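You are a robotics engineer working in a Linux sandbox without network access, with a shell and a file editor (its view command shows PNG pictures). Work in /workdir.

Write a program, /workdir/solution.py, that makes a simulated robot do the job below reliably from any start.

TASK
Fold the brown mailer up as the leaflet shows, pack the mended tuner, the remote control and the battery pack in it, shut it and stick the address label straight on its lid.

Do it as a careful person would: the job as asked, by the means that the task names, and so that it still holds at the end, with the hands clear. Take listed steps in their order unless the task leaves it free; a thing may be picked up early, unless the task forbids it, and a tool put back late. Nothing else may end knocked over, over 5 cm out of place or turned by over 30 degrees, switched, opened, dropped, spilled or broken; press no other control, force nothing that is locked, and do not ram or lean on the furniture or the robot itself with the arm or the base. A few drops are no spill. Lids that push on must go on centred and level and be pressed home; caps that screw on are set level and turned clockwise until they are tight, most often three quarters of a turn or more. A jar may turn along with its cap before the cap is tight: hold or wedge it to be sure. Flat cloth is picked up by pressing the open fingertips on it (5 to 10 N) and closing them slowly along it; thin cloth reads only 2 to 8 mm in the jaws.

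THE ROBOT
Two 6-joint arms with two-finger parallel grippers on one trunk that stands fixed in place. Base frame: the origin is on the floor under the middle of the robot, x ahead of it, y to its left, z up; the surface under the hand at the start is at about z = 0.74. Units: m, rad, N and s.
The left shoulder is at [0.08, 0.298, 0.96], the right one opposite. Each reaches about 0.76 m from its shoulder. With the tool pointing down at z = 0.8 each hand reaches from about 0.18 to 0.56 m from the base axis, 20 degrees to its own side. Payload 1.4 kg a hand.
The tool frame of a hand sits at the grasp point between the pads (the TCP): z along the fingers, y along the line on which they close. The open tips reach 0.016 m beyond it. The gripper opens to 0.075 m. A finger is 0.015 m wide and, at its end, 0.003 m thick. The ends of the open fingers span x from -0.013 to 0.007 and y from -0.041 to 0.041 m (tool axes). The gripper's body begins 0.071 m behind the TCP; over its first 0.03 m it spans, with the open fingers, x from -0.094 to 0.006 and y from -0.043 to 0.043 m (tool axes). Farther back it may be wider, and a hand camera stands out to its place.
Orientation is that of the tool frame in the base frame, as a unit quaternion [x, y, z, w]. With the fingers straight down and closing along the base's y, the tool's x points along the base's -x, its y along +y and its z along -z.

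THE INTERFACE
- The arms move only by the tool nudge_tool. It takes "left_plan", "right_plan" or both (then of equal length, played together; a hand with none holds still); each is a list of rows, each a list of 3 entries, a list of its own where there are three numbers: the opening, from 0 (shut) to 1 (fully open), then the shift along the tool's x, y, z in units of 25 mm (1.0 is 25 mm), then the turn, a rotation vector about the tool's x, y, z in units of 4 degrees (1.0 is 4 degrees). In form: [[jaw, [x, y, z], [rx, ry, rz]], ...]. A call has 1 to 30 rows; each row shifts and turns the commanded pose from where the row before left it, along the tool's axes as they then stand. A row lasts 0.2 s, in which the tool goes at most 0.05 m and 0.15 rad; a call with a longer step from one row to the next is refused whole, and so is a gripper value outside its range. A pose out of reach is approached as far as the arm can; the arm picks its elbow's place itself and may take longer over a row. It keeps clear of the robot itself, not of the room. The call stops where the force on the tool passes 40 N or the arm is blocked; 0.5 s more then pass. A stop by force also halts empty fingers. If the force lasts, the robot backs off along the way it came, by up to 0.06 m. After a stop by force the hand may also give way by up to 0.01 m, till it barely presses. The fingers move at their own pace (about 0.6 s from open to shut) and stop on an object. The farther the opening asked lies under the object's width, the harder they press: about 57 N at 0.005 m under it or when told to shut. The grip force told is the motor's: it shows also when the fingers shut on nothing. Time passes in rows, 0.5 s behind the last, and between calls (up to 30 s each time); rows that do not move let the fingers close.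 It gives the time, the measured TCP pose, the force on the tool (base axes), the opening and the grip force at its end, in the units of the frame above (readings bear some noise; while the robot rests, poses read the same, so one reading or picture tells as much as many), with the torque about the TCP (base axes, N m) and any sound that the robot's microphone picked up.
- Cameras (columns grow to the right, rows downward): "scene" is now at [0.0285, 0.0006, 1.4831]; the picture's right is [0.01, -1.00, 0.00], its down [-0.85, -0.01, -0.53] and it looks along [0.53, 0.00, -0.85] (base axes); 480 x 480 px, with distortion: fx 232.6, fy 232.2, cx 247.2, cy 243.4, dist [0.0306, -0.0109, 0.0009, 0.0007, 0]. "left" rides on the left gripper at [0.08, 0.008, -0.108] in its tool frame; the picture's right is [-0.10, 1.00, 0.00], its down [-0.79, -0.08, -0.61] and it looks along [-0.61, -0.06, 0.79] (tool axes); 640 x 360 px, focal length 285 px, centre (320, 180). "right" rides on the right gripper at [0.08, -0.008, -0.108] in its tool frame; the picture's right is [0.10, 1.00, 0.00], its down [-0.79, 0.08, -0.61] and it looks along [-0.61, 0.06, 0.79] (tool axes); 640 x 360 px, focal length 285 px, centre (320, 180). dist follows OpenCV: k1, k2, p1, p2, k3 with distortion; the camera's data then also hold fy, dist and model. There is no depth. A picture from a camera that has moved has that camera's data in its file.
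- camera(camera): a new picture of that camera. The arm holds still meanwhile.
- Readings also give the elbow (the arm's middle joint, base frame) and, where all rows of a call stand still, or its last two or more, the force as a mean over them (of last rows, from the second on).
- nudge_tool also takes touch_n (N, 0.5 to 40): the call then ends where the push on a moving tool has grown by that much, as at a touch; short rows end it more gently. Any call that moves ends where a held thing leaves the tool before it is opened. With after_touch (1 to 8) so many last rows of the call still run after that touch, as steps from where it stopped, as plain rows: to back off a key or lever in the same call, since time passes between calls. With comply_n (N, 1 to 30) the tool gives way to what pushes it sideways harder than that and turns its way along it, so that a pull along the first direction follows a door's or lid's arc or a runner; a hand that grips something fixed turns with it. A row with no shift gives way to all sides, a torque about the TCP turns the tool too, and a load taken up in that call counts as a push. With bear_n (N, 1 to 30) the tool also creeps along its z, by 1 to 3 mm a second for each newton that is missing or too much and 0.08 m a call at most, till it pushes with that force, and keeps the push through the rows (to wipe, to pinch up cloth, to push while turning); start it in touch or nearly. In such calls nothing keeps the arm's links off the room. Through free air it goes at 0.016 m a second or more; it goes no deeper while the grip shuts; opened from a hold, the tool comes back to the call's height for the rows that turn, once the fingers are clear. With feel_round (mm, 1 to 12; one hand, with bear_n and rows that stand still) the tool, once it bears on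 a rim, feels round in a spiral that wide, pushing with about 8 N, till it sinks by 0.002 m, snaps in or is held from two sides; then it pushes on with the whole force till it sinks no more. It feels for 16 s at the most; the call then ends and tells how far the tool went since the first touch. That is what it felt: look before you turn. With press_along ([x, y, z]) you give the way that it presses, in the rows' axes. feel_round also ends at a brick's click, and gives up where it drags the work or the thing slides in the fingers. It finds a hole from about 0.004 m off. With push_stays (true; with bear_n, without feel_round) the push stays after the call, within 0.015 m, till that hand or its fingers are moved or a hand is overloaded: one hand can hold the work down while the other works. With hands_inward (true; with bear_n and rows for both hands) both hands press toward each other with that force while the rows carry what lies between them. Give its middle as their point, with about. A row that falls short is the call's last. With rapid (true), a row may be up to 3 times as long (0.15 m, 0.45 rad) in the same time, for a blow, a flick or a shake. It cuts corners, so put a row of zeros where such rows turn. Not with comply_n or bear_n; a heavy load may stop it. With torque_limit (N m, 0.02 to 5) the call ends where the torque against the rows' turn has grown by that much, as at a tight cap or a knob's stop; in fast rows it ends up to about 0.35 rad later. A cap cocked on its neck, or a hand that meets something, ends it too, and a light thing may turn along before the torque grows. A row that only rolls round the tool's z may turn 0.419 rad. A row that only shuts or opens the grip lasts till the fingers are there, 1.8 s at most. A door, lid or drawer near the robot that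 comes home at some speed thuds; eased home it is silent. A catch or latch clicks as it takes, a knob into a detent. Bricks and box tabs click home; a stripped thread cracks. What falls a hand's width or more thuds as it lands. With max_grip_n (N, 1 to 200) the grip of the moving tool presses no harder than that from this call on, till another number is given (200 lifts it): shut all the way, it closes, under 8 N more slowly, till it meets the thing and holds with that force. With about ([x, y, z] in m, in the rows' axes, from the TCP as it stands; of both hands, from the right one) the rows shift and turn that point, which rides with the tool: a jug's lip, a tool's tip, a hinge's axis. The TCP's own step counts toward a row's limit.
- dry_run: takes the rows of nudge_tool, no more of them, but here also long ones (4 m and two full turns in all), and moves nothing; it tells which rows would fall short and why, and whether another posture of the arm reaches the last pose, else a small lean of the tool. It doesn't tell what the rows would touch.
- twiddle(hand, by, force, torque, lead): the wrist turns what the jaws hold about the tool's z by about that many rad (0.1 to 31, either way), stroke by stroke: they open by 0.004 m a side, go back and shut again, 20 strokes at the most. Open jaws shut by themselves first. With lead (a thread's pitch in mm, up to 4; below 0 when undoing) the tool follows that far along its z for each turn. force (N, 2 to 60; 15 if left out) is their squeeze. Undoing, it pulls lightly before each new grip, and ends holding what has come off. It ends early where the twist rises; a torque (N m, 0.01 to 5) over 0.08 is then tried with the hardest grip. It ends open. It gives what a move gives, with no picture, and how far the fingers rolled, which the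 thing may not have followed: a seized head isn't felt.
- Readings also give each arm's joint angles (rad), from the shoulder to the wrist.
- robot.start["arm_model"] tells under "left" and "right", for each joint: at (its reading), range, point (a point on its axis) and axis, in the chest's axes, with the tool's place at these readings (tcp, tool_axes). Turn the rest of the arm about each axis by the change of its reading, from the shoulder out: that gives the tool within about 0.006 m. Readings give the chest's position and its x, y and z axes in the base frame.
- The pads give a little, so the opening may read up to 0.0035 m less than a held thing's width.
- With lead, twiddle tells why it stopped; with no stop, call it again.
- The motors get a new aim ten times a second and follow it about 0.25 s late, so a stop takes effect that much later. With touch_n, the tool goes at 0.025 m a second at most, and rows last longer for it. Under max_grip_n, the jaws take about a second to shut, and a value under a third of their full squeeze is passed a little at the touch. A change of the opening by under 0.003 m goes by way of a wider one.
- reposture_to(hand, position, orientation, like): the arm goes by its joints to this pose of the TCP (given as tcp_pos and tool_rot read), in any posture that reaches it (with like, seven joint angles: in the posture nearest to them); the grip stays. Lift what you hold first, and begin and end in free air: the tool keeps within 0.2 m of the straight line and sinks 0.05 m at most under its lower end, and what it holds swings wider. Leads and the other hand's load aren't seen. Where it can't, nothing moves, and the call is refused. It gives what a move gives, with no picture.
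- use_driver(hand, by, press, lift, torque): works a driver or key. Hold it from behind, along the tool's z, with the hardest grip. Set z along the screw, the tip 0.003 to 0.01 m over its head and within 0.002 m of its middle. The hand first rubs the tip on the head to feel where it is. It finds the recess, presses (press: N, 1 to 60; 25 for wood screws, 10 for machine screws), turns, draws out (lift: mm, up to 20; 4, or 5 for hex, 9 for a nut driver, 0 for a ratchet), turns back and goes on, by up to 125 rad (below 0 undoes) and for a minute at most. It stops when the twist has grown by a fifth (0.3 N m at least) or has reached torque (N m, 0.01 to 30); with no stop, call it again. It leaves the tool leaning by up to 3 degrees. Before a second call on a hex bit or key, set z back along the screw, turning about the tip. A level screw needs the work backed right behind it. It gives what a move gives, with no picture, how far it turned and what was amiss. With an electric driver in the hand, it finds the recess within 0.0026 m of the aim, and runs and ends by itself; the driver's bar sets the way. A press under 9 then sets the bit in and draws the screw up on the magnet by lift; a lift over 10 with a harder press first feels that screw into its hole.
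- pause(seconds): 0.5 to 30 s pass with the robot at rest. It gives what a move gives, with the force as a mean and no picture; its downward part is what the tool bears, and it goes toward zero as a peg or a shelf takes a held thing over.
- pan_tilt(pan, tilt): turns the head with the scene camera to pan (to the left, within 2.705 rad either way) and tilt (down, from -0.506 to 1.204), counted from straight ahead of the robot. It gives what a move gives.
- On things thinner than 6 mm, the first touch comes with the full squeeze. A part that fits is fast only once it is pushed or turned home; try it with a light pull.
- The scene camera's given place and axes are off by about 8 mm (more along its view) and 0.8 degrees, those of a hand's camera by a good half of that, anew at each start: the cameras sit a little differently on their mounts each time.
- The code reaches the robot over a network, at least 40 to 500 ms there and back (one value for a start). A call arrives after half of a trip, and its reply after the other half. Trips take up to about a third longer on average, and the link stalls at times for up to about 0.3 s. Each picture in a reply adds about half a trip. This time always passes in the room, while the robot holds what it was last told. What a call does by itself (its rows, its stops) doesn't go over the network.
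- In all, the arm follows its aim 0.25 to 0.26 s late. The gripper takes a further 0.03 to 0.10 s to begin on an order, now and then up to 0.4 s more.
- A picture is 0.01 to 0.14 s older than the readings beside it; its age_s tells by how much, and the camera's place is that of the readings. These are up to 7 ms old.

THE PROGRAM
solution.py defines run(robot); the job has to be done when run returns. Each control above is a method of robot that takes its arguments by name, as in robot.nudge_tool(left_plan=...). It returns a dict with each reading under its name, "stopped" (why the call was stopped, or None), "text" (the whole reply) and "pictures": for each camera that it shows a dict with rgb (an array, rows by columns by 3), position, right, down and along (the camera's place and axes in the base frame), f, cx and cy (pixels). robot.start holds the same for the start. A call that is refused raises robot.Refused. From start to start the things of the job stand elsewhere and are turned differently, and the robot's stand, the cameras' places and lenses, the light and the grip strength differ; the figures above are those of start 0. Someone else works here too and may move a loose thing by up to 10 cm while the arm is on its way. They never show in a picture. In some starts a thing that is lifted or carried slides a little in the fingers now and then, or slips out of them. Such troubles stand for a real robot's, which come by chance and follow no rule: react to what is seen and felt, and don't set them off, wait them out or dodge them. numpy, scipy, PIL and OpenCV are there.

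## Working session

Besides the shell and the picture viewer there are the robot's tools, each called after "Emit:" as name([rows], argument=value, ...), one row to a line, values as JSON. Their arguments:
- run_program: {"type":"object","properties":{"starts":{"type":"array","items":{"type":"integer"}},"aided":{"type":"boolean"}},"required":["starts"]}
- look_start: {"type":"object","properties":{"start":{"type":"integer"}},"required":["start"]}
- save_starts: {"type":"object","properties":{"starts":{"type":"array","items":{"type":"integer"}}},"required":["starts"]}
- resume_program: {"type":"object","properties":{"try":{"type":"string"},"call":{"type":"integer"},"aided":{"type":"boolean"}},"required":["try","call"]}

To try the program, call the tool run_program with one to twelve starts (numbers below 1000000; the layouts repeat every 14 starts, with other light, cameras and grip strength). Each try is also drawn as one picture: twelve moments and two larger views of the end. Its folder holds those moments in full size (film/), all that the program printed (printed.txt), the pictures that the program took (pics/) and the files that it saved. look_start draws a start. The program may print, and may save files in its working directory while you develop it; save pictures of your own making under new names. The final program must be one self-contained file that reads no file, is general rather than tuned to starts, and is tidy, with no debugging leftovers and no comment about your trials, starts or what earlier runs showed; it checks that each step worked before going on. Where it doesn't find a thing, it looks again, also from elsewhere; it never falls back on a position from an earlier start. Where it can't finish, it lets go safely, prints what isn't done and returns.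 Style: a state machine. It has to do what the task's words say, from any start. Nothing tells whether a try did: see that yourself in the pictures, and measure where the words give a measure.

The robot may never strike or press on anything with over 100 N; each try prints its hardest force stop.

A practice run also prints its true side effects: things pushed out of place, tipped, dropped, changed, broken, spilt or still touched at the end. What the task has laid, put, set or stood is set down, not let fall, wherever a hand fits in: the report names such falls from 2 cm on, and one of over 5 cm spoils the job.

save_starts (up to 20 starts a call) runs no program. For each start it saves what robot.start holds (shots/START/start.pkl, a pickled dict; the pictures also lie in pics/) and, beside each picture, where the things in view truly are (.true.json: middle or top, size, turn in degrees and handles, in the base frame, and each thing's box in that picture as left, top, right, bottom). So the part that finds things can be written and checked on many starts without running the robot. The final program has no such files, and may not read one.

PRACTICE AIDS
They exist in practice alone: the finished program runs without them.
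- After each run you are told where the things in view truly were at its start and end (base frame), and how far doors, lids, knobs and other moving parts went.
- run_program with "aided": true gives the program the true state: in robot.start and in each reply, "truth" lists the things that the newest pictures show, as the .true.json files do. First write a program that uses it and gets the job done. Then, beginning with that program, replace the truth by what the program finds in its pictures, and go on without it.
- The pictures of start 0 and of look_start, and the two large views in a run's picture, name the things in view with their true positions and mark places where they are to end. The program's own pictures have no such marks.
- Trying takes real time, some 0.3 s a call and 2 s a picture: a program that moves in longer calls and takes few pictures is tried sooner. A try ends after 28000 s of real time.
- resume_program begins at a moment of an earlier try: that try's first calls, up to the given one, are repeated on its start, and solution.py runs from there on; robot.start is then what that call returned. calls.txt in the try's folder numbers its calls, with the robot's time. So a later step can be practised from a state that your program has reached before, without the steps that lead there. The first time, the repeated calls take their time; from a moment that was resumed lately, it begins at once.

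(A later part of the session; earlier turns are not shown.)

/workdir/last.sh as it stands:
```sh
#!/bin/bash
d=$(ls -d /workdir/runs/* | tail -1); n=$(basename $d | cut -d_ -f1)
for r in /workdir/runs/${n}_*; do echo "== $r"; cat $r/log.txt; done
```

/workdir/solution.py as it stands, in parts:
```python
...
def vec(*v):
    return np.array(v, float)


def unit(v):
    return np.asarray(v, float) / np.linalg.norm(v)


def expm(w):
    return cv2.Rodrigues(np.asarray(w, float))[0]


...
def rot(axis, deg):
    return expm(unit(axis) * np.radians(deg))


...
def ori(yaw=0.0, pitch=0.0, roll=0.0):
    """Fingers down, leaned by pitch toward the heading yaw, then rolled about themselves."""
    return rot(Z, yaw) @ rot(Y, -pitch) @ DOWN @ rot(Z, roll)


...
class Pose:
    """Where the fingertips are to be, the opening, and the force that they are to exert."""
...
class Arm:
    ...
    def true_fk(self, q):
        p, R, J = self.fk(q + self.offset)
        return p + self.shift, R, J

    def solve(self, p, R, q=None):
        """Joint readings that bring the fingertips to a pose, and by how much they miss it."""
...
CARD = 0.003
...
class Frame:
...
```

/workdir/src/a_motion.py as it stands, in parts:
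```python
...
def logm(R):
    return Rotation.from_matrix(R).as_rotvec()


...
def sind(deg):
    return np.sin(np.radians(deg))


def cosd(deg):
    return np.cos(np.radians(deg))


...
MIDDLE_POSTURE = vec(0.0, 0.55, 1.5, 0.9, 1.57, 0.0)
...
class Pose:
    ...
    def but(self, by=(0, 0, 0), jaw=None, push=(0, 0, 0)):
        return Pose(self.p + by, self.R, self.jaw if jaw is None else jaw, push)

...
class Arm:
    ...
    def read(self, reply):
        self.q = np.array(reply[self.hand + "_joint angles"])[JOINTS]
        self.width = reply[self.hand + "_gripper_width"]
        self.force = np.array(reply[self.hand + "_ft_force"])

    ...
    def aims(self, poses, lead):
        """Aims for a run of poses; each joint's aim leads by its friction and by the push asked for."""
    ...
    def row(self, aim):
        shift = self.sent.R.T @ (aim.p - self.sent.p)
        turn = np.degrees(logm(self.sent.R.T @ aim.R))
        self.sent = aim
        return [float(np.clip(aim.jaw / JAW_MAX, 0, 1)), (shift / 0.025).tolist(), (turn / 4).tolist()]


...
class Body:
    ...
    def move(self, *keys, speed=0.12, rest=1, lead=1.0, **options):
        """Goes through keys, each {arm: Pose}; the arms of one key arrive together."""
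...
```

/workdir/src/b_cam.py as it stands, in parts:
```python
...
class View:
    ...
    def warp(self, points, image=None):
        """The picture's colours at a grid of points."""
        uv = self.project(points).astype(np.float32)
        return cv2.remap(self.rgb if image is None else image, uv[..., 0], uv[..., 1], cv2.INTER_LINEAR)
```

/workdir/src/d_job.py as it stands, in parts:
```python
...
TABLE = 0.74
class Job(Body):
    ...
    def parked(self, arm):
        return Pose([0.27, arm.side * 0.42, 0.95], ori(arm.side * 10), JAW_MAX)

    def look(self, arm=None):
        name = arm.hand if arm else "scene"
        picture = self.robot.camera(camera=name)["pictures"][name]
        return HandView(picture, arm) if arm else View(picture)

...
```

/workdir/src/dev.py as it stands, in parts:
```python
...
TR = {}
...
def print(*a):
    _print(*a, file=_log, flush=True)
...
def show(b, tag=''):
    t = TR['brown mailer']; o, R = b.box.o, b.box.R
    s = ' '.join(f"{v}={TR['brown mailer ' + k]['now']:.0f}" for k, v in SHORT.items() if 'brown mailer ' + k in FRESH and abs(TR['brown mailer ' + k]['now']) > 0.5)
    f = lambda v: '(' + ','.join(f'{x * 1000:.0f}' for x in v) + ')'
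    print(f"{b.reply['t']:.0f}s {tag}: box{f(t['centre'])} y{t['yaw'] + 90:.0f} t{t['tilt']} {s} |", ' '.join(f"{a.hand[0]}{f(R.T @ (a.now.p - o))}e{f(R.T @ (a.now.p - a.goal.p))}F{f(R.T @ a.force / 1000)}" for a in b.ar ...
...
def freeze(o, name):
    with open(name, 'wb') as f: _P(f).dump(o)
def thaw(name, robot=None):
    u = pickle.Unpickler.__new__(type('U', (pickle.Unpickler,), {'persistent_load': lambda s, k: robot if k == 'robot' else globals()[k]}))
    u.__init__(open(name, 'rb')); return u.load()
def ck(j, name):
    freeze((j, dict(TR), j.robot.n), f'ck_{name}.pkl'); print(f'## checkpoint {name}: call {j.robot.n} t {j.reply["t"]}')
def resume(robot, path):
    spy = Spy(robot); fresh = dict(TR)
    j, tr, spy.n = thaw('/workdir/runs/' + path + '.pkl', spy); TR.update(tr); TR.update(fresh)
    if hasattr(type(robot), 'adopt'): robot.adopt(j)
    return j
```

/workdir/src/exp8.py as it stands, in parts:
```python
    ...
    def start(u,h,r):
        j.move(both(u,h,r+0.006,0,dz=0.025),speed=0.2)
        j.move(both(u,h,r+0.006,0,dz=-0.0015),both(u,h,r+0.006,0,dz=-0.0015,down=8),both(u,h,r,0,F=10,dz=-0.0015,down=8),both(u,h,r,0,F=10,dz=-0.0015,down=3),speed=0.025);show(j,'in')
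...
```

Emit:
resume_program(try="014_start12", call=29, aided=true)

```text
start 12: the program ran to its end; ended at 93 s after 15 calls; force stops 0; side effects: none; picture: runs/019_start12/film.png
truly, at the start (base frame, m): brown mailer middle [0.362, -0.005, 0.741], turned -93.0 degrees; mended tuner middle [0.496, 0.295, 0.749], turned -1.0 degrees; brown mailer inside top [0.366, -0.006, 0.743], turned -93.0 degrees; remote control middle [0.332, 0.303, 0.748], turned -89.0 degrees; battery pack middle [0.663, 0.245, 0.748], turned -66.0 degrees; address label middle [0.358, -0.433, 0.815], turned -68.0 degrees; brown mailer left inner wall middle [0.374, 0.213, 0.741], turned to 0.0 degrees (shut 90.0, open 0.0); brown mailer left wall top middle [0.372, 0.174, 0.741], turned to 0.0 degrees (shut 90.0, open 0.0); brown mailer right outer wall middle [0.354, -0.145, 0.741], turned to 0.0 degrees (shut 90.0, open 0.0); brown mailer right front ear middle [0.256, -0.129, 0.741], turned to -0.0 degrees (shut 90.0, open 0.0); brown mailer left outer wall middle [0.37, 0.134, 0.741], turned to 0.0 degrees (shut 90.0, open 0.0); brown mailer right wall top middle [0.352, -0.185, 0.741], turned to 0.0 degrees (shut 90.0, open 0.0); brown mailer front wall middle [0.262, 0.0, 0.741], turned to 0.0 degrees (shut 90.0, open 0.0); brown mailer left front ear middle [0.27, 0.129, 0.741], turned to -0.0 degrees (shut 90.0, open 0.0); brown mailer right inner wall middle [0.35, -0.224, 0.741], turned to 0.0 degrees (shut 90.0, open 0.0); brown mailer right back ear middle [0.454, -0.14, 0.741], turned to 0.0 degrees (shut 90.0, open 0.0)
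truly, at the end (base frame, m): brown mailer middle [0.362, -0.005, 0.741], turned -93.0 degrees; mended tuner middle [0.496, 0.295, 0.749], turned -1.0 degrees; brown mailer inside top [0.366, -0.006, 0.743], turned -93.0 degrees; remote control middle [0.332, 0.303, 0.748], turned -89.0 degrees; battery pack middle [0.663, 0.245, 0.748], turned -66.0 degrees; address label middle [0.358, -0.433, 0.815], turned -68.0 degrees; brown mailer right outer wall middle [0.354, -0.145, 0.741], turned to 0.0 degrees (shut 90.0, open 0.0); brown mailer right back ear middle [0.454, -0.14, 0.741], turned to 0.0 degrees (shut 90.0, open 0.0); brown mailer back wall middle [0.462, -0.011, 0.741], turned to -0.0 degrees (shut 90.0, open 0.0); brown mailer front wall middle [0.262, 0.0, 0.741], turned to 0.0 degrees (shut 90.0, open 0.0); brown mailer right wall top middle [0.352, -0.185, 0.741], turned to 0.0 degrees (shut 90.0, open 0.0); brown mailer right front ear middle [0.256, -0.129, 0.741], turned to -0.0 degrees (shut 90.0, open 0.0); brown mailer left outer wall middle [0.37, 0.134, 0.741], turned to 0.0 degrees (shut 90.0, open 0.0); brown mailer left front ear middle [0.27, 0.129, 0.741], turned to -0.0 degrees (shut 90.0, open 0.0); brown mailer right inner wall middle [0.35, -0.224, 0.741], turned to 0.0 degrees (shut 90.0, open 0.0); brown mailer right lid wing middle [0.555, -0.136, 0.741], turned to 0.0 degrees (shut 90.0, open 0.0)
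truly, parts that move: brown mailer left inner wall turns from 90 (shut) to 0 (open) degrees: 0 at the start, 0 to 0 on the way, 0 at the end; brown mailer left wall top turns from 90 (shut) to 0 (open) degrees: 0 at the start, 0 to 0 on the way, 0 at the end; brown mailer right outer wall turns from 90 (shut) to 0 (open) degrees: 0 at the start, 0 to 0 on the way, 0 at the end; brown mailer right front ear turns from 90 (shut) to 0 (open) degrees: -0 at the start, -0 to -0 on the way, -0 at the end; brown mailer left outer wall turns from 90 (shut) to 0 (open) degrees: 0 at the start, 0 to 0 on the way, 0 at the end; brown mailer right wall top turns from 90 (shut) to 0 (open) degrees: 0 at the start, 0 to 0 on the way, 0 at the end; brown mailer front wall turns from 90 (shut) to 0 (open) degrees: 0 at the start, 0 to 0 on the way, 0 at the end; brown mailer left front ear turns from 90 (shut) to 0 (open) degrees: -0 at the start, -0 to -0 on the way, -0 at the end
```

```bash
cd /workdir && cat runs/019*/log.txt; cat > lib.py <<'E'
"""offline access to the program's code: from lib import *"""
import os,sys
os.makedirs('/tmp/mock',exist_ok=True); _d=os.getcwd(); os.chdir('/tmp/mock')
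import glob as _g
_src=''.join(open(f).read() for f in sorted(_g.glob('/workdir/src/[a-z]_*.py'))+['/workdir/src/dev.py'])
exec(compile(_src,'src','exec')); os.chdir(_d); print=_print
def save(img,name='/workdir/v/a.png'):
    if os.path.exists(name): os.remove(name)
    cv2.imwrite(name,np.ascontiguousarray(img[...,::-1]) if img.ndim==3 else img)
def grid(ims,cols):
    h=max(i.shape[0] for i in ims);w=max(i.shape[1] for i in ims);rows=-(-len(ims)//cols)
    o=np.zeros((rows*h,cols*w,3),np.uint8)
    for k,i in enumerate(ims):
        if i.ndim==2:i=np.dstack([i]*3)
        o[k//cols*h:k//cols*h+i.shape[0],k%cols*w:k%cols*w+i.shape[1]]=i
    return o
E
python3 - <<'E'
from lib import *
V=thaw('/workdir/runs/019_start12/hand.pkl')
save(grid([v.rgb[::-1,::-1] for v,*_ in V],2))
E
```

```text
   !! miss right 0.0183 [ 0.1874  0.6708  1.5221  1.4359  0.1349 -1.9595]
   !! miss right 0.0409 [ 0.1724  0.8854  1.3475  1.4359  0.1349 -0.5728]
```

View /workdir/v/a.png

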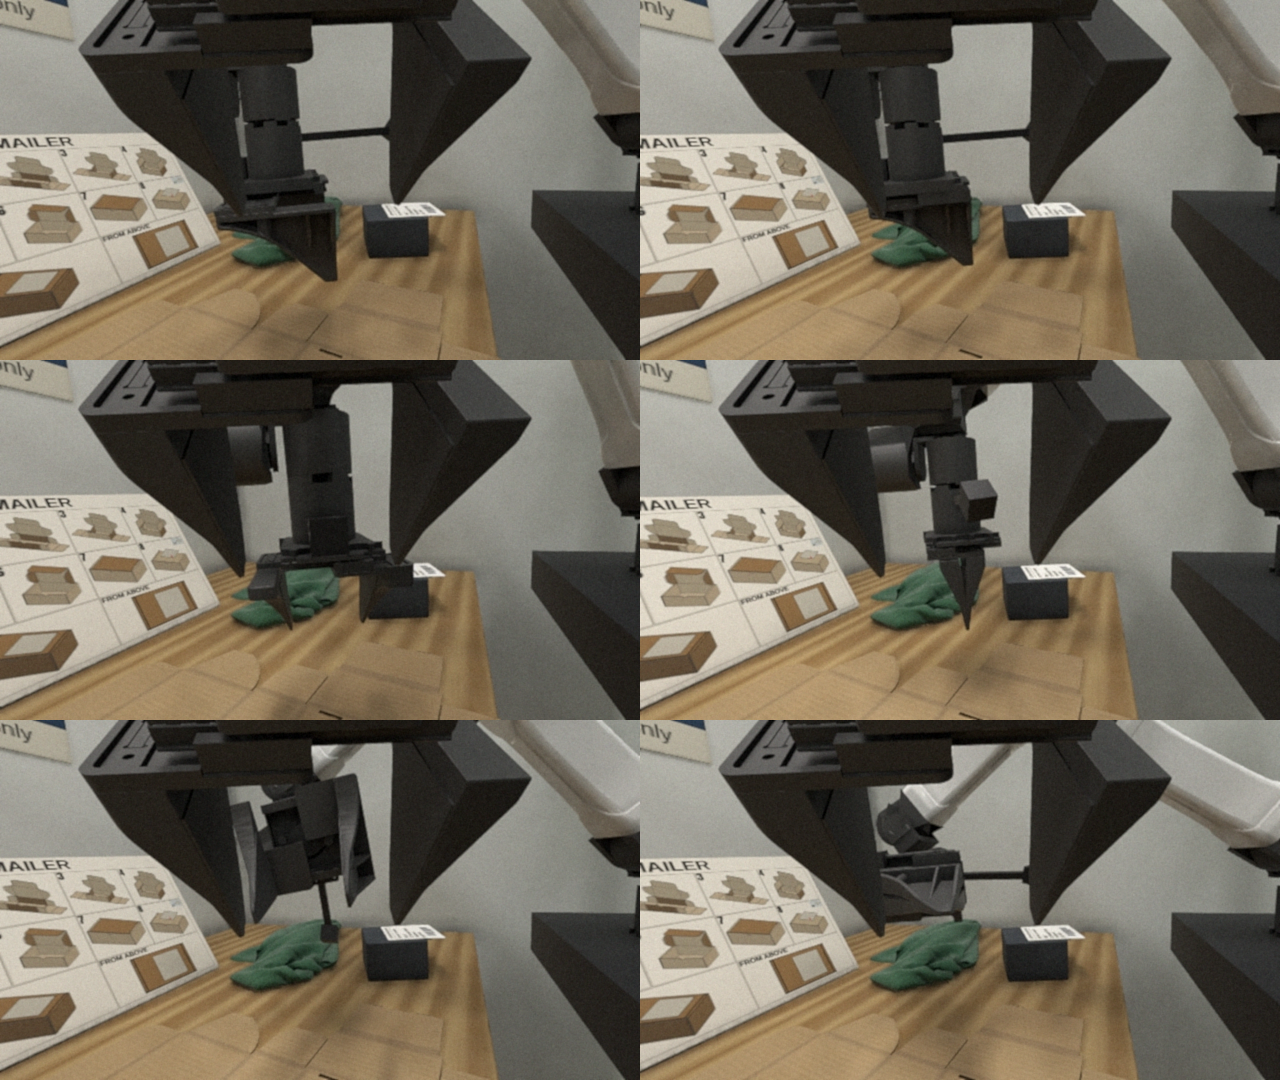

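```bash
cd /workdir && python3 - <<'E'
from lib import *
V=thaw('/workdir/runs/019_start12/hand.pkl')
ims=[]
for k,ax,off,lo in ((1,0,0,-0.14),(2,1,0.0,-0.10),(3,1,0.0,-0.10)):
    v,P,w,q=V[k]; print(q)
    hi=0.12 if ax==0 else 0.10
    a,d=np.meshgrid(np.arange(lo,hi,0.0005),np.arange(0.26,-0.02,-0.0005))
    L=np.zeros(a.shape+(3,));L[...,ax]=a;L[...,1-ax]=off;L[...,2]=-d
    im=v.warp(P.p+L@P.R.T); im=(255*(im/255.)**0.5).astype(np.uint8).copy()
    for t in np.arange(lo,hi,0.02):
        x=round((t-lo)/0.0005); cv2.putText(im,str(round(t*1000)),(x-10,555),0,0.35,(255,0,0))
        for s in np.arange(0,0.26,0.02):
            y=round((0.26-s)/0.0005); cv2.circle(im,(x,y),1,(255,0,0),-1)
            if t==lo: cv2.putText(im,str(round(s*1000)),(2,y),0,0.35,(255,0,0))
    ims.append(im)
save(np.hstack(ims))
E
```

```text
[ 0.456  0.654  1.499  0.967  1.504 -0.061]
[ 0.565  0.496  1.754  0.869  1.504 -1.522]
[0.328 0.515 1.728 0.876 1.501 1.391]
```

View /workdir/v/a.png

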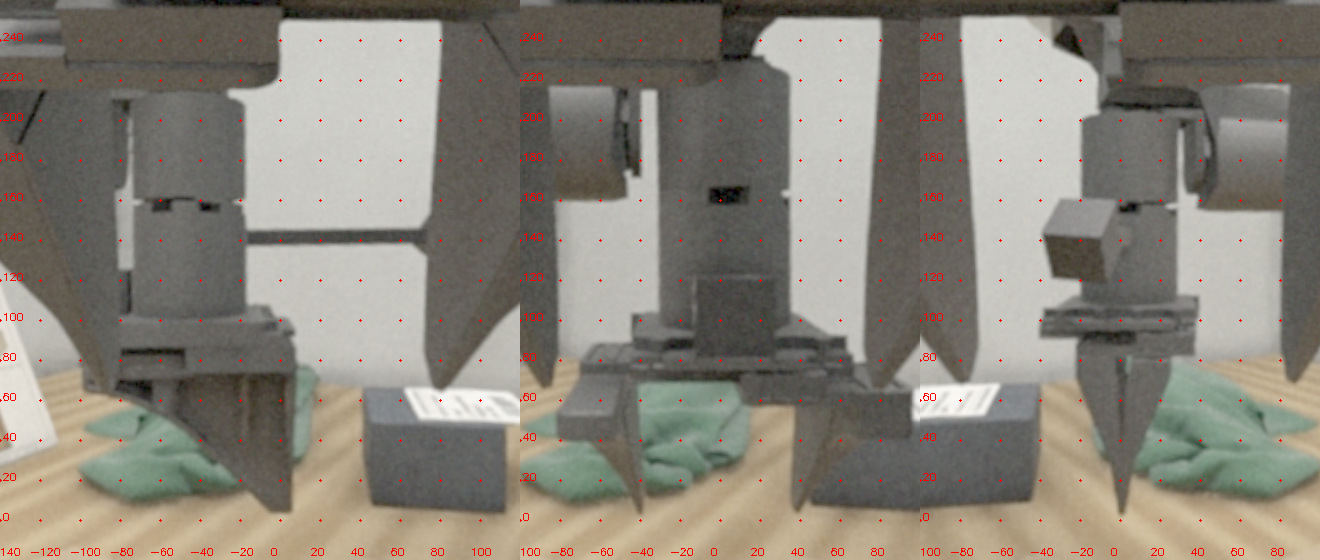

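```bash
cd /workdir
git mv 2>/dev/null; mv src/d_job.py src/e_job.py
cat > src/d_mailer.py <<'E'


# ---------------------------------------------------------------- the mailer as it folds

def panel_table():
    """Each panel's parent, hinge point, hinge axis and outline, all on the flat blank. Paired panels are (name, side)."""
    def both_sides(*half):
        return list(half) + [(u, -v) for u, v in half[::-1]]

    table = {"floor": (None, (0, 0), Y, both_sides((-0.064, 0.103), (0.064, 0.103))),
             "front": ("floor", (-0.064, 0), Y, both_sides((-0.064, 0.1005), (-0.137, 0.1005))),
             "back": ("floor", (0.064, 0), -Y, both_sides((0.064, 0.1005), (0.1377, 0.1005))),
             "lid": ("back", (0.1377, 0), -Y, both_sides((0.1377, 0.092), (0.262, 0.092))),
             "tuck": ("lid", (0.262, 0), -Y, both_sides((0.262, 0.088), (0.305, 0.088), (0.323, 0.08), (0.3295, 0.062)))}
    for s in (1, -1):
        def add(name, parent, hinge, *outline):
            table[name, s] = (parent, (0, s * hinge), s * X, [(u, s * v) for u, v in outline])

        for name, t in (("front", -1), ("back", 1)):
            ear = (0.067, 0.1005), (0.067, 0.157), (0.071, 0.161), (0.119, 0.161), (0.133, 0.136), (0.1346, 0.1005)
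            add(name + " ear", name, 0.1005, *[(t * u, v) for u, v in ear])
        add("outer", "floor", 0.103, (-0.0653, 0.103), (-0.0653, 0.1766), (0.0653, 0.1766), (0.0653, 0.103))
        add("top", ("outer", s), 0.1766, (-0.061, 0.1766), (-0.061, 0.1833), (0.061, 0.1833), (0.061, 0.1766))
        add("inner", ("top", s), 0.1833, (-0.061, 0.1833), (-0.058, 0.254), (0.058, 0.254), (0.061, 0.1833))
        add("wing", "lid", 0.092, (0.141, 0.092), (0.165, 0.132), (0.193, 0.157), (0.232, 0.157), (0.2554, 0.092))
    return {name: (parent, vec(*hinge, CARD / 2), axis, np.array([(u, v, CARD / 2) for u, v in outline]))
            for name, (parent, hinge, axis, outline) in table.items()}


PANELS = panel_table()


def placement(panel, folds):
    """The turn and shift that take a panel from the flat blank to where the folds (degrees by panel) put it."""
    parent, hinge, axis, _ = PANELS[panel]
    if parent is None:
        return np.eye(3), np.zeros(3)
    R, t = placement(parent, folds)
    turn = rot(axis, folds.get(panel, 0.0))
    return R @ turn, t + R @ (hinge - turn @ hinge)


def folded(panel, folds, points):
    R, t = placement(panel, folds)
    return np.asarray(points, float) @ R.T + t
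E
cat > build.sh <<'E'
cat src/[a-z]_*.py src/dev.py src/$1.py > solution.py
E
cat > clear.py <<'E'
"""offline clearance tool"""
from lib import *
from scipy.spatial import cKDTree
def fill(poly,step):
    poly=np.array(poly,float);lo,hi=poly.min(0),poly.max(0)
    g=np.stack(np.meshgrid(np.arange(lo[0],hi[0]+1e-9,step),np.arange(lo[1],hi[1]+1e-9,step)),-1).reshape(-1,2)
    c=(poly*1e4).astype(np.float32)
    g=g[[cv2.pointPolygonTest(c,(float(a*1e4),float(b*1e4)),False)>=0 for a,b in g]]
    e=[np.linspace(a,b,int(np.linalg.norm(b-a)/step*1.5)+2) for a,b in zip(poly,np.roll(poly,-1,0))]
    return np.vstack([g]+e)
def boxpts(lo,hi,step=0.006):
    ax=[np.linspace(a,b,max(2,int((b-a)/step)+1)) for a,b in zip(lo,hi)]
    g=np.stack(np.meshgrid(*ax),-1).reshape(-1,3)
    return g[(np.isclose(g,lo)|np.isclose(g,hi)).any(1)]
def cyl(a,b,r,step=0.007):
    a,b=np.array(a,float),np.array(b,float);w=unit(b-a);e=unit(np.cross(w,[0.3,0.5,0.81]));f=np.cross(w,e)
    t=np.linspace(0,2*np.pi,max(4,int(2*np.pi*r/step)),endpoint=False);ring=np.outer(np.cos(t),e)+np.outer(np.sin(t),f)
    return np.vstack([p+r*ring for p in np.linspace(a,b,int(np.linalg.norm(b-a)/step)+2)]+[p+k*r*ring for p in (a,b) for k in (0.33,0.66)])
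_F=fill(np.array([(6,0),(-6,0),(-40,37),(-60,51),(-94,62),(-94,75),(6,75)])/1000,0.003)
def handparts(jaw):
    o={}
    for s,n in ((1,'f+'),(-1,'f-')):
        o[n]=np.vstack([np.c_[_F[:,0],s*(jaw/2+k*(0.003+0.27*_F[:,1])),-_F[:,1]] for k in (0,0.5,1)])
    o['plate']=boxpts((-0.094,-0.043,-0.1),(0.006,0.043,-0.075))
    o['motor']=cyl((-0.044,0,-0.1),(-0.044,0,-0.215),0.029)
    o['cam']=np.vstack([boxpts((0.07,-0.02,-0.15),(0.102,0.02,-0.118)),cyl((-0.015,0,-0.138),(0.07,0,-0.138),0.004)])
    return o
def armparts(arm,q,jaw):
    p,R,J=arm.true_fk(q);o={k:p+v@R.T for k,v in handparts(jaw).items()}
    Rr,t=np.eye(3),np.zeros(3);pts=[];qq=q+arm.offset
    for i in range(6):
        pt=Rr@arm.points[i]+t;pts.append(pt);Rr=Rr@expm(arm.axes[i]*(qq[i]-arm.q0[i]));t=pt-Rr@arm.points[i]
    w=p+R@vec(-0.044,0,-0.185);a4=J[3:,3];p4=pts[3]+a4*(a4@(w-pts[3]));p3=pts[2]+a4*(a4@(w-pts[2]));d=unit(p4-w)
    o['wrist']=np.vstack([cyl(w+0.03*d,p4,0.03),cyl(p4-0.035*a4,p4+0.035*a4,0.033)]);o['fore']=cyl(p4,p3,0.03,0.012)
    return o
_P={k:np.c_[f,np.full(len(f),CARD/2)] for k,v in PANELS.items() for f in [fill(v[3][:,:2],0.003)]}
def boxparts(B,folds): return {(k if isinstance(k,str) else k[0]+'+-'[k[1]<0]):B.out(folded(k,folds,v)) for k,v in _P.items()}
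def near(A,Bp,limit):
    out=[]
    for kb,b in Bp.items():
        T=cKDTree(b)
        for ka,a in A.items():
            d=T.query(a,distance_upper_bound=limit)[0].min()
            if d<limit: out.append((round(d*1000),ka,kb))
    return sorted(out)
def report(tag,B,folds,key,limit=0.012,skip=()):
    parts={};s=tag
    for arm,pose in key.items():
        q,miss=arm.solve(pose.p,pose.R)
        if miss>0.002:
            for q0 in ([0,.55,1.5,.9,1.57,0],[0,.8,1.7,-.5,1.57,0]):
                q2,m2=arm.solve(pose.p,pose.R,np.array(q0,float))
                if m2<miss-0.001:q,miss=q2,m2;s+=' JUMP'
        arm.q_goal=q;A=parts[arm]=armparts(arm,q,pose.jaw)
        s+=f' | {arm.hand[0]} q{np.degrees(q).round().astype(int)}'+(f' MISS{miss*1000:.0f}' if miss>0.002 else '')
        s+=''.join(f' {a}/{b}:{d}' for d,a,b in near(A,boxparts(B,folds),limit) if not(a[0]=='f' and a!='fore' and b in skip))
        for k,v in A.items():
            z=v[:,2].min()-TABLE
            if z<(0.025 if k not in('f+','f-') else -0.001): s+=f' {k}/table:{z*1000:.0f}'
            d=np.hypot(np.maximum(v[:,0]-0.15,0),np.maximum(np.maximum(v[:,2]-0.89,0.81-v[:,2]),0)).min()
            if d<0.04: s+=f' {k}/slab:{d*1000:.0f}'
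    if len(parts)==2:
        n=near(*parts.values(),0.05)
        if n:s+=f' || hands {n[0]}'
    print(s)
def nominal():
    st=pickle.load(open('/workdir/shots/12/start.pkl','rb'));return Arm(st,'left'),Arm(st,'right')
def on(B,panel,folds,p,R,jaw=0.003):
    Rp,t=placement(panel,folds);return Pose(B.out(Rp@vec(*p)+t),B.R@Rp@R,jaw)
E
python3 - <<'E'
from clear import *
L,R=nominal();print(np.degrees(R.limits).round().T, R.points)
for x in (0.36,0.40):
  B=Frame([x,0,TABLE],0)
  for psi in (30,50):
    print('x',x,'psi',psi)
    for th in (90,110,120,130,140,70,55,40):
        f={'front':th};report(str(th),B,f,{R:on(B,'front',f,(-0.097,-0.02,0.0015),ori(psi,90,-90))},skip=['front'])
E
```

```text
[[-142.  -82.   24.  -82.    8. -112.]
 [ 167.  112.  169.   82.  172.  112.]] [[ 0.06   -0.3001  0.919 ]
 [ 0.0765 -0.2887  0.9599]
 [ 0.1551 -0.2347  1.2061]
 [ 0.3627 -0.0919  1.194 ]
 [ 0.3955 -0.0694  1.1202]
 [ 0.363  -0.0917  1.0847]]
x 0.36 psi 30
90 | r q[ 44  23 126   8  69 -42]
110 | r q[ 37  37 105  34  55 -47]
120 | r q[ 34  46  92  47  49 -50]
130 | r q[ 31  57  78  63  44 -55]
140 | r q[ 30  70  59  81  40 -60]
70 | r q[ 55  17 143 -16  87 -40]
55 | r q[ 64  22 152 -37 103 -41] plate/slab:15 motor/slab:6 wrist/slab:28
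40 | r q[ 73  35 156 -62 119 -45] f+/slab:19 f-/slab:36 plate/slab:0 motor/slab:0 cam/slab:20 wrist/slab:0 fore/slab:33
x 0.36 psi 50
90 | r q[ 36  23 141 -19  52 -42] cam/front ear-:1 plate/front:4
110 | r q[ 30  33 122   7  39 -43] cam/front ear-:1 plate/front:4 cam/table:24
120 | r q[ 27  40 112  21  34 -45] cam/front ear-:1 plate/front:4 cam/table:18
130 | r q[ 26  49 100  36  30 -48] cam/front ear-:1 plate/front:4 cam/outer-:11 cam/top-:11 cam/table:12
140 | r q[ 24  59  86  52  26 -53] cam/front ear-:1 cam/outer-:4 cam/top-:4 plate/front:4 cam/inner-:8 plate/table:18 cam/table:6
70 | r q[ 45  22 156 -48  67 -44] cam/front ear-:1 plate/front:4 cam/table:24
55 | r q[ 53  33 164 -75  80 -49] cam/front ear-:1 plate/front:4 f+/slab:38 plate/slab:14 motor/slab:6 cam/table:15 wrist/slab:0 fore/slab:39
40 | r q[ 61  39 164 -82  94 -55] MISS12 cam/front ear-:2 plate/front:9 f+/slab:18 f-/slab:36 plate/slab:0 motor/slab:0 cam/table:24 wrist/slab:0 fore/slab:21
x 0.4 psi 30
90 | r q[ 40  28 118  13  67 -46]
110 | r q[ 33  43  93  41  55 -51]
120 | r q[ 31  53  78  57  49 -54]
130 | r q[ 29  66  60  74  45 -58]
140 | r q[ 27  73  50  82  41 -59] MISS8
70 | r q[ 48  21 137 -13  84 -45]
55 | r q[ 56  24 147 -36  98 -47] motor/slab:38
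40 | r q[ 64  36 153 -63 112 -51] plate/slab:31 motor/slab:0 wrist/slab:0 fore/slab:29
x 0.4 psi 50
90 | r q[ 32  27 132 -12  49 -46] cam/front ear-:1 plate/front:4
110 | r q[ 27  39 111  16  38 -47] cam/front ear-:1 plate/front:4 cam/table:24
120 | r q[ 25  46  99  31  34 -49] cam/front ear-:1 plate/front:4 cam/table:18
130 | r q[ 23  56  85  47  30 -53] cam/front ear-:1 plate/front:4 cam/outer-:11 cam/top-:11 cam/table:12
140 | r q[ 22  67  69  66  26 -57] cam/front ear-:1 cam/outer-:4 cam/top-:4 plate/front:4 cam/inner-:8 plate/table:18 cam/table:6
70 | r q[ 39  25 149 -41  63 -49] cam/front ear-:1 plate/front:4 cam/table:24
55 | r q[ 45  32 158 -67  74 -53] cam/front ear-:1 plate/front:4 cam/table:15 wrist/slab:11
40 | r q[ 52  41 160 -82  85 -60] MISS9 cam/front ear-:3 plate/front:7 plate/slab:33 motor/slab:11 cam/table:18 wrist/slab:0 fore/slab:16
```

```bash
cd /workdir && python3 - <<'E'
from clear import *
L,R=nominal()
for x in (0.385,):
  B=Frame([x,0,TABLE],0)
  for al,be in ((15,15),(10,20),(25,15)):
    print('x',x,'alpha',al,'beta',be);L.q_goal=MIDDLE_POSTURE.copy()
    for th in (15,25,40,60,90,110,130):
        f={'front':70,'back':th,('wing',1):be}
        report(str(th),B,f,{R:on(B,'front',f,(-0.097,-0.02,0.0015),ori(30,90,-90)),L:on(B,('wing',1),f,(0.195,0.125,0.0015),ori(-90-al,90,-90))},skip=['front','wing+'])
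E
```

```text
x 0.385 alpha 15 beta 15
15 | r q[ 51  20 139 -15  85 -43] JUMP | l q[ 1 89 24 59 19 -8] MISS22
25 | r q[ 51  20 139 -15  85 -43] | l q[  1  85  24  67  20 -21] MISS13
40 | r q[ 51  20 139 -15  85 -43] | l q[  2  75  36  70  21 -39]
60 | r q[ 51  20 139 -15  85 -43] | l q[  2  45  87  29  22 -38]
90 | r q[ 51  20 139 -15  85 -43] | l q[  3  22 132 -23  23 -39]
110 | r q[ 51  20 139 -15  85 -43] | l q[  4  24 154 -66  24 -40]
130 | r q[ 51  20 139 -15  85 -43] plate/tuck:1 motor/tuck:2 plate/lid:10 | l q[  4  33 163 -82  22 -60] MISS14 cam/table:24 wrist/slab:40
x 0.385 alpha 10 beta 20
15 | r q[ 51  20 139 -15  85 -43] | l q[ 1 87 24 60 22 -6] MISS12
25 | r q[ 51  20 139 -15  85 -43] | l q[  2  84  24  67  22 -19] MISS2
40 | r q[ 51  20 139 -15  85 -43] | l q[  2  59  67  36  23 -21]
60 | r q[ 51  20 139 -15  85 -43] | l q[  2  39 102   2  23 -21]
90 | r q[ 51  20 139 -15  85 -43] | l q[  3  25 140 -51  25 -22]
110 | r q[ 51  20 139 -15  85 -43] | l q[  4  30 156 -82  25 -31] MISS6
130 | r q[ 51  20 139 -15  85 -43] plate/tuck:1 motor/tuck:2 plate/lid:10 | l q[  2  35 161 -82  18 -59] MISS25 cam/table:19
x 0.385 alpha 25 beta 15
15 | r q[ 51  20 139 -15  85 -43] JUMP | l q[  1  87  24  62  22 -11] MISS38
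25 | r q[ 51  20 139 -15  85 -43] | l q[  2  84  24  69  25 -23] MISS28
40 | r q[ 51  20 139 -15  85 -43] | l q[  3  79  24  80  27 -41] MISS10
60 | r q[ 51  20 139 -15  85 -43] | l q[  4  50  71  52  29 -49]
90 | r q[ 51  20 139 -15  85 -43] | l q[  6  19 125  -1  32 -48]
110 | r q[ 51  20 139 -15  85 -43] | l q[  8  12 152 -41  35 -49]
130 | r q[ 51  20 139 -15  85 -43] plate/tuck:1 motor/tuck:2 plate/lid:10 | l q[ 10  28 167 -82  37 -57] MISS8 wrist/slab:31
```

```bash
cd /workdir && cat >> src/dev.py <<'E'
def at(j,p,R,jaw=0.0,push=(0,0,0),finger=0):
    R=j.box.R@R
    return Pose(j.box.out(p)-finger*jaw/2*R[:,1],R,jaw,j.box.R@vec(*push))
def on(j,panel,folds,p,R,jaw=0.0,push=(0,0,0),finger=0):
    Rp,t=placement(panel,folds);return at(j,Rp@vec(*p)+t,Rp@R,jaw,Rp@vec(*push),finger)
def retrack(j):
    t=TR['brown mailer']
    if not hasattr(j,'bias'): j.bias=(j.box.o[:2]-t['centre'][:2],j.box.yaw-t['yaw'])
    j.box=Frame([*(j.bias[0]+t['centre'][:2]),TABLE],j.bias[1]+t['yaw'])
def moment(th,length): return 0.0554*length*min(th,0.25*th+10.9)
E
cat > src/exp10.py <<'E'
def run(robot):
    j=resume(robot,'014_start12/ck_cal');retrack(j)
    L,R=j.left,j.right
    def edge(th,r=0.073,F=0,T=0,down=0,tilt=8,dz=0,jaw=0.075,pitch=0):
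        return at(j,(-0.064-r*cosd(th),-0.03,0.0015+r*sind(th)+dz),rot(Y,-tilt)@ori(90,pitch),jaw,(F*cosd(th)+T*sind(th),0,-F*sind(th)+T*cosd(th)-down),1)
    hold=at(j,(0.035,0.03,0.003),ori(-80,35))
    j.move({L:hold.but(0.08*Z),R:edge(0,0.08,dz=0.08)},{L:hold.but(0.015*Z),R:edge(0,0.08,dz=0.015)},speed=0.2)
    j.move({L:hold,R:edge(0,0.08,dz=-0.0015)},{L:hold.but(push=-15*Z),R:edge(0,0.08,dz=-0.0015,down=8)},speed=0.025);show(j,'down')
    j.move({R:edge(0,F=8,dz=-0.0015,down=6),L:hold.but(push=-15*Z-4*X)},{R:edge(0,F=8,dz=-0.0015,down=2)},speed=0.025);show(j,'in')
    for th in (10,20,30,40,50):
        j.move({R:edge(th,F=8,T=moment(th,0.2)/0.073,tilt=8-max(0,th-10)*0.6)},speed=0.05);show(j,f'arc{th}')
    j.move({R:edge(45,0.095)},{R:edge(10,0.09)},{R:edge(0,0.08,dz=0.005)},speed=0.08);show(j,'free')
    j.move({R:edge(0,0.08,dz=-0.0015,down=3)},{R:edge(0,F=6,dz=-0.0015)},speed=0.025);show(j,'in')
    for th in (15,30,45,60,75):
        j.move({R:edge(th,0.073-0.012*sind(th),F=6-th/15,T=moment(th,0.2)/0.073,pitch=max(0,th-30)/1.5)},speed=0.05);show(j,f'arc{th}')
    def grip(th,jaw=0.0,r=0.033,**k): return on(j,'front',{'front':th},(-0.064-r,-0.02,0.0015),ori(30,90,-90),jaw,**k)
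    j.move({R:grip(75,0.02,0.058)},{R:grip(75,0.015)},speed=0.04);show(j,'straddle')
    j.move({R:grip(75)},rest=4);show(j,f'pinch {R.width}')
    j.move({L:hold},{L:hold.but(0.03*Z)},{L:at(j,(0.0,0.2,0.12),ori(-70,45),0.075)});show(j,'left off')
    ck(j,'pinch')
    for th in (100,115,130):
        j.move({R:grip(th,push=(3,0,0))});show(j,f'fold{th} {R.width}')
    j.look(L)
    for th in (110,87,70,55):
        j.move({R:grip(th)});show(j,f'fold{th}')
    j.look(L);ck(j,'front')
E
bash build.sh exp10 && python3 mock.py 12
```

```text
time 54 calls 25
```

Emit:
resume_program(try="014_start12", call=29, aided=true)

```text
start 12: the program ran to its end; ended at 109 s after 34 calls; force stops 0; side effects: none; picture: runs/020_start12/film.png
truly, at the start (base frame, m): brown mailer middle [0.362, -0.005, 0.741], turned -93.0 degrees; mended tuner middle [0.496, 0.295, 0.749], turned -1.0 degrees; brown mailer inside top [0.366, -0.006, 0.743], turned -93.0 degrees; remote control middle [0.332, 0.303, 0.748], turned -89.0 degrees; battery pack middle [0.663, 0.245, 0.748], turned -66.0 degrees; address label middle [0.358, -0.433, 0.815], turned -68.0 degrees; brown mailer left inner wall middle [0.374, 0.213, 0.741], turned to 0.0 degrees (shut 90.0, open 0.0); brown mailer left wall top middle [0.372, 0.174, 0.741], turned to 0.0 degrees (shut 90.0, open 0.0); brown mailer right outer wall middle [0.354, -0.145, 0.741], turned to 0.0 degrees (shut 90.0, open 0.0); brown mailer right front ear middle [0.256, -0.129, 0.741], turned to -0.0 degrees (shut 90.0, open 0.0); brown mailer left outer wall middle [0.37, 0.134, 0.741], turned to 0.0 degrees (shut 90.0, open 0.0); brown mailer right wall top middle [0.352, -0.185, 0.741], turned to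 0.0 degrees (shut 90.0, open 0.0); brown mailer front wall middle [0.262, 0.0, 0.741], turned to 0.0 degrees (shut 90.0, open 0.0); brown mailer left front ear middle [0.27, 0.129, 0.741], turned to -0.0 degrees (shut 90.0, open 0.0); brown mailer right inner wall middle [0.35, -0.224, 0.741], turned to 0.0 degrees (shut 90.0, open 0.0); brown mailer right back ear middle [0.454, -0.14, 0.741], turned to 0.0 degrees (shut 90.0, open 0.0)
truly, at the end (base frame, m): brown mailer middle [0.38, -0.007, 0.741], turned -92.0 degrees; mended tuner middle [0.496, 0.295, 0.749], turned -1.0 degrees; brown mailer inside top [0.384, -0.008, 0.743], turned -92.0 degrees; remote control middle [0.332, 0.303, 0.748], turned -89.0 degrees; battery pack middle [0.663, 0.245, 0.748], turned -66.0 degrees; address label middle [0.358, -0.433, 0.815], turned -68.0 degrees; brown mailer front wall middle [0.28, -0.004, 0.742], turned to 0.0 degrees (shut 90.0, open 0.0); brown mailer right front ear middle [0.276, -0.132, 0.742], turned to 0.0 degrees (shut 90.0, open 0.0); brown mailer left inner wall middle [0.389, 0.212, 0.742], turned to -0.0 degrees (shut 90.0, open 0.0); brown mailer left wall top middle [0.387, 0.172, 0.742], turned to -0.0 degrees (shut 90.0, open 0.0); brown mailer left outer wall middle [0.386, 0.132, 0.742], turned to 0.0 degrees (shut 90.0, open 0.0); brown mailer right outer wall middle [0.375, -0.147, 0.742], turned to 0.0 degrees (shut 90.0, open 0.0); brown mailer left front ear middle [0.286, 0.125, 0.742], turned to 0.0 degrees (shut 90.0, open 0.0); brown mailer right wall top middle [0.373, -0.187, 0.742], turned to -0.0 degrees (shut 90.0, open 0.0); brown mailer left back ear middle [0.484, 0.117, 0.742], turned to 0.0 degrees (shut 90.0, open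 0.0); brown mailer back wall middle [0.481, -0.011, 0.741], turned to -0.0 degrees (shut 90.0, open 0.0)
truly, parts that move: brown mailer left inner wall turns from 90 (shut) to 0 (open) degrees: 0 at the start, 0 to 0 on the way, -0 at the end; brown mailer left wall top turns from 90 (shut) to 0 (open) degrees: 0 at the start, 0 to 0 on the way, -0 at the end; brown mailer right outer wall turns from 90 (shut) to 0 (open) degrees: 0 at the start, 0 to 0 on the way, 0 at the end; brown mailer right front ear turns from 90 (shut) to 0 (open) degrees: -0 at the start, -0 to -0 on the way, 0 at the end; brown mailer left outer wall turns from 90 (shut) to 0 (open) degrees: 0 at the start, 0 to 0.1 on the way, 0 at the end; brown mailer right wall top turns from 90 (shut) to 0 (open) degrees: 0 at the start, 0 to 0 on the way, -0 at the end; brown mailer front wall turns from 90 (shut) to 0 (open) degrees: 0 at the start, 0 to 6.1 on the way, 0 at the end; brown mailer left front ear turns from 90 (shut) to 0 (open) degrees: -0 at the start, -0 to -0 on the way, 0 at the end
```

```bash
cd /workdir && bash last.sh
```

```text
== /workdir/runs/020_start12
65s down: box(362,-6,741) y-3 t0  | l(31,33,4)e(-4,3,1)F(-2,4,24) r(-109,-35,-1)e(-3,-5,-7)F(-1,-0,8)
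   !! stopped in row 6 (left hand): the arm was blocked (hand on something outside); the commanded pose is now the measured one
66s in: box(362,-6,741) y-3 t0  | l(32,29,7)e(-3,-1,4)F(-1,2,4) r(-98,-34,-1)e(2,-4,-6)F(-0,-1,0)
68s arc10: box(375,-6,745) y-3 t3 F=5 B=3 | l(41,27,10)e(6,-3,7)F(1,-0,2) r(-82,-35,19)e(17,-5,-0)F(-3,-1,-4)
   !! right hand out of reach, approached as far as the arm can: row 2 (row 2: the arm would meet the other arm; short by 0.018 m and 0.087 rad)
70s arc20: box(379,-7,746) y-3 t4 F=6 B=4 | l(43,27,11)e(8,-3,8)F(1,0,2) r(-79,-37,23)e(16,-7,-4)F(-1,-1,-1)
   !! right hand out of reach, approached as far as the arm can: row 1 (row 1: the arm would meet the other arm; short by 0.021 m and 0.052 rad)
71s arc30: box(379,-7,747) y-2 t5 F=6 B=5 | l(44,26,11)e(9,-4,8)F(0,0,2) r(-80,-37,27)e(10,-7,-9)F(-1,0,-0)
   !! right hand out of reach, approached as far as the arm can: row 1 (row 1: the arm would meet the other arm; short by 0.037 m and 0.105 rad)
73s arc40: box(379,-8,742) y-2 t0  | l(36,30,9)e(1,0,6)F(1,-0,0) r(-76,-35,30)e(7,-5,-12)F(1,1,0)
   !! right hand out of reach, approached as far as the arm can: row 1 (row 1: the arm would meet the other arm; short by 0.021 m and 0.087 rad)
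75s arc50: box(379,-8,742) y-2 t0  | l(36,30,9)e(1,0,6)F(0,-1,0) r(-76,-36,31)e(-1,-6,-17)F(-0,-0,0)
   !! right hand out of reach, approached as far as the arm can: row 1 (row 1: the arm would meet the other arm; short by 0.026 m and 0.07 rad)
76s free: box(379,-8,742) y-2 t0  | l(36,30,9)e(1,-0,6)F(0,-0,0) r(-76,-35,31)e(31,-5,19)F(-0,1,0)
78s in: box(380,-7,742) y-2 t0  | l(36,30,9)e(1,-0,6)F(-1,1,0) r(-87,-29,6)e(12,1,1)F(-6,-3,-1)
80s arc15: box(380,-7,742) y-2 t0  | l(36,30,9)e(1,-0,6)F(-0,0,1) r(-68,-16,35)e(26,14,11)F(-1,-1,-2)
   !! right hand out of reach, approached as far as the arm can: row 2 (row 2: the arm would meet the other arm; short by 0.004 m and 0.0 rad)
82s arc30: box(380,-7,742) y-2 t0  | l(35,30,8)e(0,0,5)F(0,0,-0) r(-66,-26,42)e(19,4,2)F(-0,0,-0)
83s arc45: box(380,-7,742) y-2 t0  | l(35,30,8)e(0,0,5)F(0,1,1) r(-47,-22,60)e(25,8,7)F(3,3,-1)
85s arc60: box(380,-7,742) y-2 t0  | l(35,30,8)e(0,0,5)F(1,1,1) r(-31,-24,71)e(28,6,10)F(2,4,-1)
86s arc75: box(380,-7,742) y-2 t0  | l(35,30,8)e(0,-0,5)F(0,-0,1) r(-11,-23,80)e(32,7,14)F(3,4,-1)
89s straddle: box(380,-7,742) y-2 t0  | l(35,30,8)e(-0,0,5)F(1,1,1) r(-77,-23,30)e(-4,-3,-4)F(-1,-0,2)
91s pinch 0.0: box(380,-7,742) y-2 t0  | l(35,30,8)e(-0,0,5)F(0,0,0) r(-72,-18,34)e(1,2,0)F(-0,0,-3)
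96s left off: box(380,-7,741) y-2 t0  | l(-4,201,117)e(-4,1,-3)F(3,1,-1) r(-71,-17,34)e(1,3,1)F(-1,-1,-2)
## checkpoint pinch: call 53 t 95.8
98s fold100 0.0: box(380,-7,741) y-2 t0  | l(-4,201,117)e(-4,1,-3)F(3,-1,0) r(-67,-30,24)e(-8,-10,-10)F(-4,-1,0)
99s fold115 0.0: box(380,-7,741) y-2 t0  | l(-4,201,117)e(-4,1,-3)F(3,-0,-0) r(-62,-30,22)e(-12,-10,-9)F(-4,-3,1)
101s fold130 0.0: box(380,-7,741) y-2 t0  | l(-5,201,117)e(-5,1,-3)F(3,-1,-0) r(-53,-28,18)e(-10,-8,-9)F(-4,-1,1)
103s fold110: box(380,-7,741) y-2 t0  | l(-5,201,117)e(-5,1,-3)F(2,-0,-1) r(-53,-19,32)e(-0,1,-1)F(4,1,-1)
105s fold87: box(380,-7,741) y-2 t0  | l(-5,201,117)e(-5,1,-3)F(3,-1,-0) r(-65,-22,32)e(0,-2,-2)F(2,2,-1)
106s fold70: box(380,-7,741) y-2 t0  | l(-5,201,117)e(-5,1,-3)F(3,-0,-1) r(-76,-23,30)e(-1,-3,-2)F(2,3,-2)
   !! right hand out of reach, approached as far as the arm can: row 4 (row 4: the arm would meet the robot's body; short by 0.013 m and 0.07 rad)
108s fold55: box(380,-7,741) y-2 t0  | l(-5,201,117)e(-5,1,-3)F(3,-0,-1) r(-76,-20,32)e(7,0,4)F(0,-1,-0)
## checkpoint front: call 63 t 108.5
```

```bash
cd /workdir && python3 - <<'E'
from clear import *
j,tr,n=thaw('/workdir/runs/014_start12/ck_cal.pkl');L,R=j.left,j.right;B=j.box
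def edge(th,r=0.073,F=0,T=0,down=0,tilt=8,dz=0,jaw=0.075,pitch=0):
    return at(j,(-0.064-r*cosd(th),-0.03,0.0015+r*sind(th)+dz),rot(Y,-tilt)@ori(90,pitch),jaw,(F*cosd(th)+T*sind(th),0,-F*sind(th)+T*cosd(th)-down),1)
hold=at(j,(0.035,0.03,0.003),ori(-80,35))
print(np.degrees(L.offset),np.degrees(R.offset))
for th in (0,10,20,30):
    report(str(th),B,{'front':th},{L:hold,R:edge(th,tilt=8-max(0,th-10)*0.6)},skip=['floor','front'])
for p in (35,25,15,0):
  for push in (-15*Z,-15*Z-4*X):
    hold=at(j,(0.035,0.03,0.003),ori(-80,p))
    a=L.aims([hold.but(push=push)],0)[0];b=L.aims([hold],0)[0];print(p,a.p-b.p,np.linalg.norm(a.p-b.p),np.degrees(np.linalg.norm(logm(a.R.T@b.R))))
E
sed -n 28,40p runs/020*/calls.txt | cut -c1-300
```

```text
[-0.0718  0.0931  0.635  -2.9184 -1.3665 -3.2126] [ 0.8808 -0.2268  0.5267  1.1993  3.9358  0.2383]
0 | l q[ 32  40 108  10  65 -42] | r q[ 61  35 113  27  93 -25] f+/slab:37 || hands (35, 'plate', 'f-')
10 | l q[ 32  40 108  10  65 -42] | r q[ 60  33 112  30  93 -26] f+/slab:39 || hands (35, 'plate', 'f-')
20 | l q[ 32  40 108  10  65 -42] | r q[ 57  34 108  36  88 -29] || hands (24, 'plate', 'f-')
30 | l q[ 32  40 108  10  65 -42] | r q[ 54  36 103  42  83 -32] || hands (12, 'plate', 'f-')
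35 [-0.0431  0.0411 -0.0438] 0.07389654451620899 12.907432651145342
35 [-0.0764  0.0475 -0.0471] 0.10155296993345447 19.039516113675052
25 [-0.049  0.056 -0.038] 0.08358804574332393 16.71253165788837
25 [-0.068   0.0404 -0.0424] 0.0897262898969304 16.52326866660581
15 [-0.0399  0.0451 -0.034 ] 0.06908349069886865 13.452616380613156
15 [-0.058   0.0296 -0.0403] 0.07656477533233039 13.71014580351792
0 [-0.0333  0.0378 -0.0282] 0.05776797977099316 11.86701935319318
0 [-0.0428  0.0096 -0.0432] 0.06159742404164208 9.755365703572231
28 52.2 s camera
29 56.9 s nudge_tool
30 61.8 s nudge_tool
31 64.6 s nudge_tool
32 66.3 s nudge_tool
33 67.7 s nudge_tool
34 68.8 s nudge_tool
35 69.6 s reposture_to
36 70.5 s nudge_tool
37 71.4 s reposture_to
38 72.2 s nudge_tool
39 73.0 s reposture_to
40 73.9 s nudge_tool
```

```bash
cd /workdir && cat > src/exp11.py <<'E'
def run(robot):
    j=resume(robot,'014_start12/ck_cal');retrack(j)
    L,R=j.left,j.right;rng=np.random.default_rng(0);data=[]
    def dry(arm,poses):
        keep=arm.sent;rows=[arm.row(p) for p in poses];arm.sent=keep
        try: t=robot.dry_run(**{arm.hand+'_plan':rows})['text']
        except robot.Refused as e: t='REFUSED '+str(e)
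        return t
    for yaw,pitch,jaw in ((-80,30,0),(-30,0,0),(0,0,0.075),(-90,0,0.075),(40,0,0)):
        j.move({L:Pose([0.40,0.03,0.82],ori(yaw,pitch),jaw),R:Pose([0.35,-0.25,0.88],ori(20),jaw)},speed=0.2,rest=3)
        for k in range(30):
            O=ori(rng.uniform(0,100),rng.uniform(-5,40),rng.uniform(-60,60));a=rng.uniform(-150,-70)
            end=vec(0.40,0.03,0.82+rng.uniform(-0.03,0.07));w=vec(cosd(a),sind(a),0)
            poses=[Pose(end+d*w,O,jaw) for d in np.linspace(0.232,0,30)]
            data.append((L.q.copy(),L.sent,poses,dry(R,poses)))
    j.move({L:j.parked(L)},speed=0.2)
    for k in range(50):
        O=ori(rng.uniform(0,100),rng.uniform(-5,55),rng.uniform(-70,70));end=vec(0.15,rng.uniform(-0.25,0.05),rng.uniform(0.75,0.82))
        poses=[Pose(end+d*X,O,0) for d in np.linspace(0.232,0,30)]
        data.append((L.q.copy(),L.sent,poses,dry(R,poses)))
    freeze(data,'dry.pkl')
    j.move({R:j.parked(R)},speed=0.2)
    hold=at(j,(0.035,0.03,0.003),ori(-40,10))
    j.move({L:hold.but(0.08*Z)},{L:hold.but(0.015*Z)},speed=0.2)
    for F in (0,5,10,15,20,25):
        j.move({L:hold.but(push=-F*Z)},speed=0.025);show(j,f'press{F} {(L.sent.p-j.reply["left_tcp_pos"]).round(3)}')
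E
bash build.sh exp11
```

```text
(no output)
```

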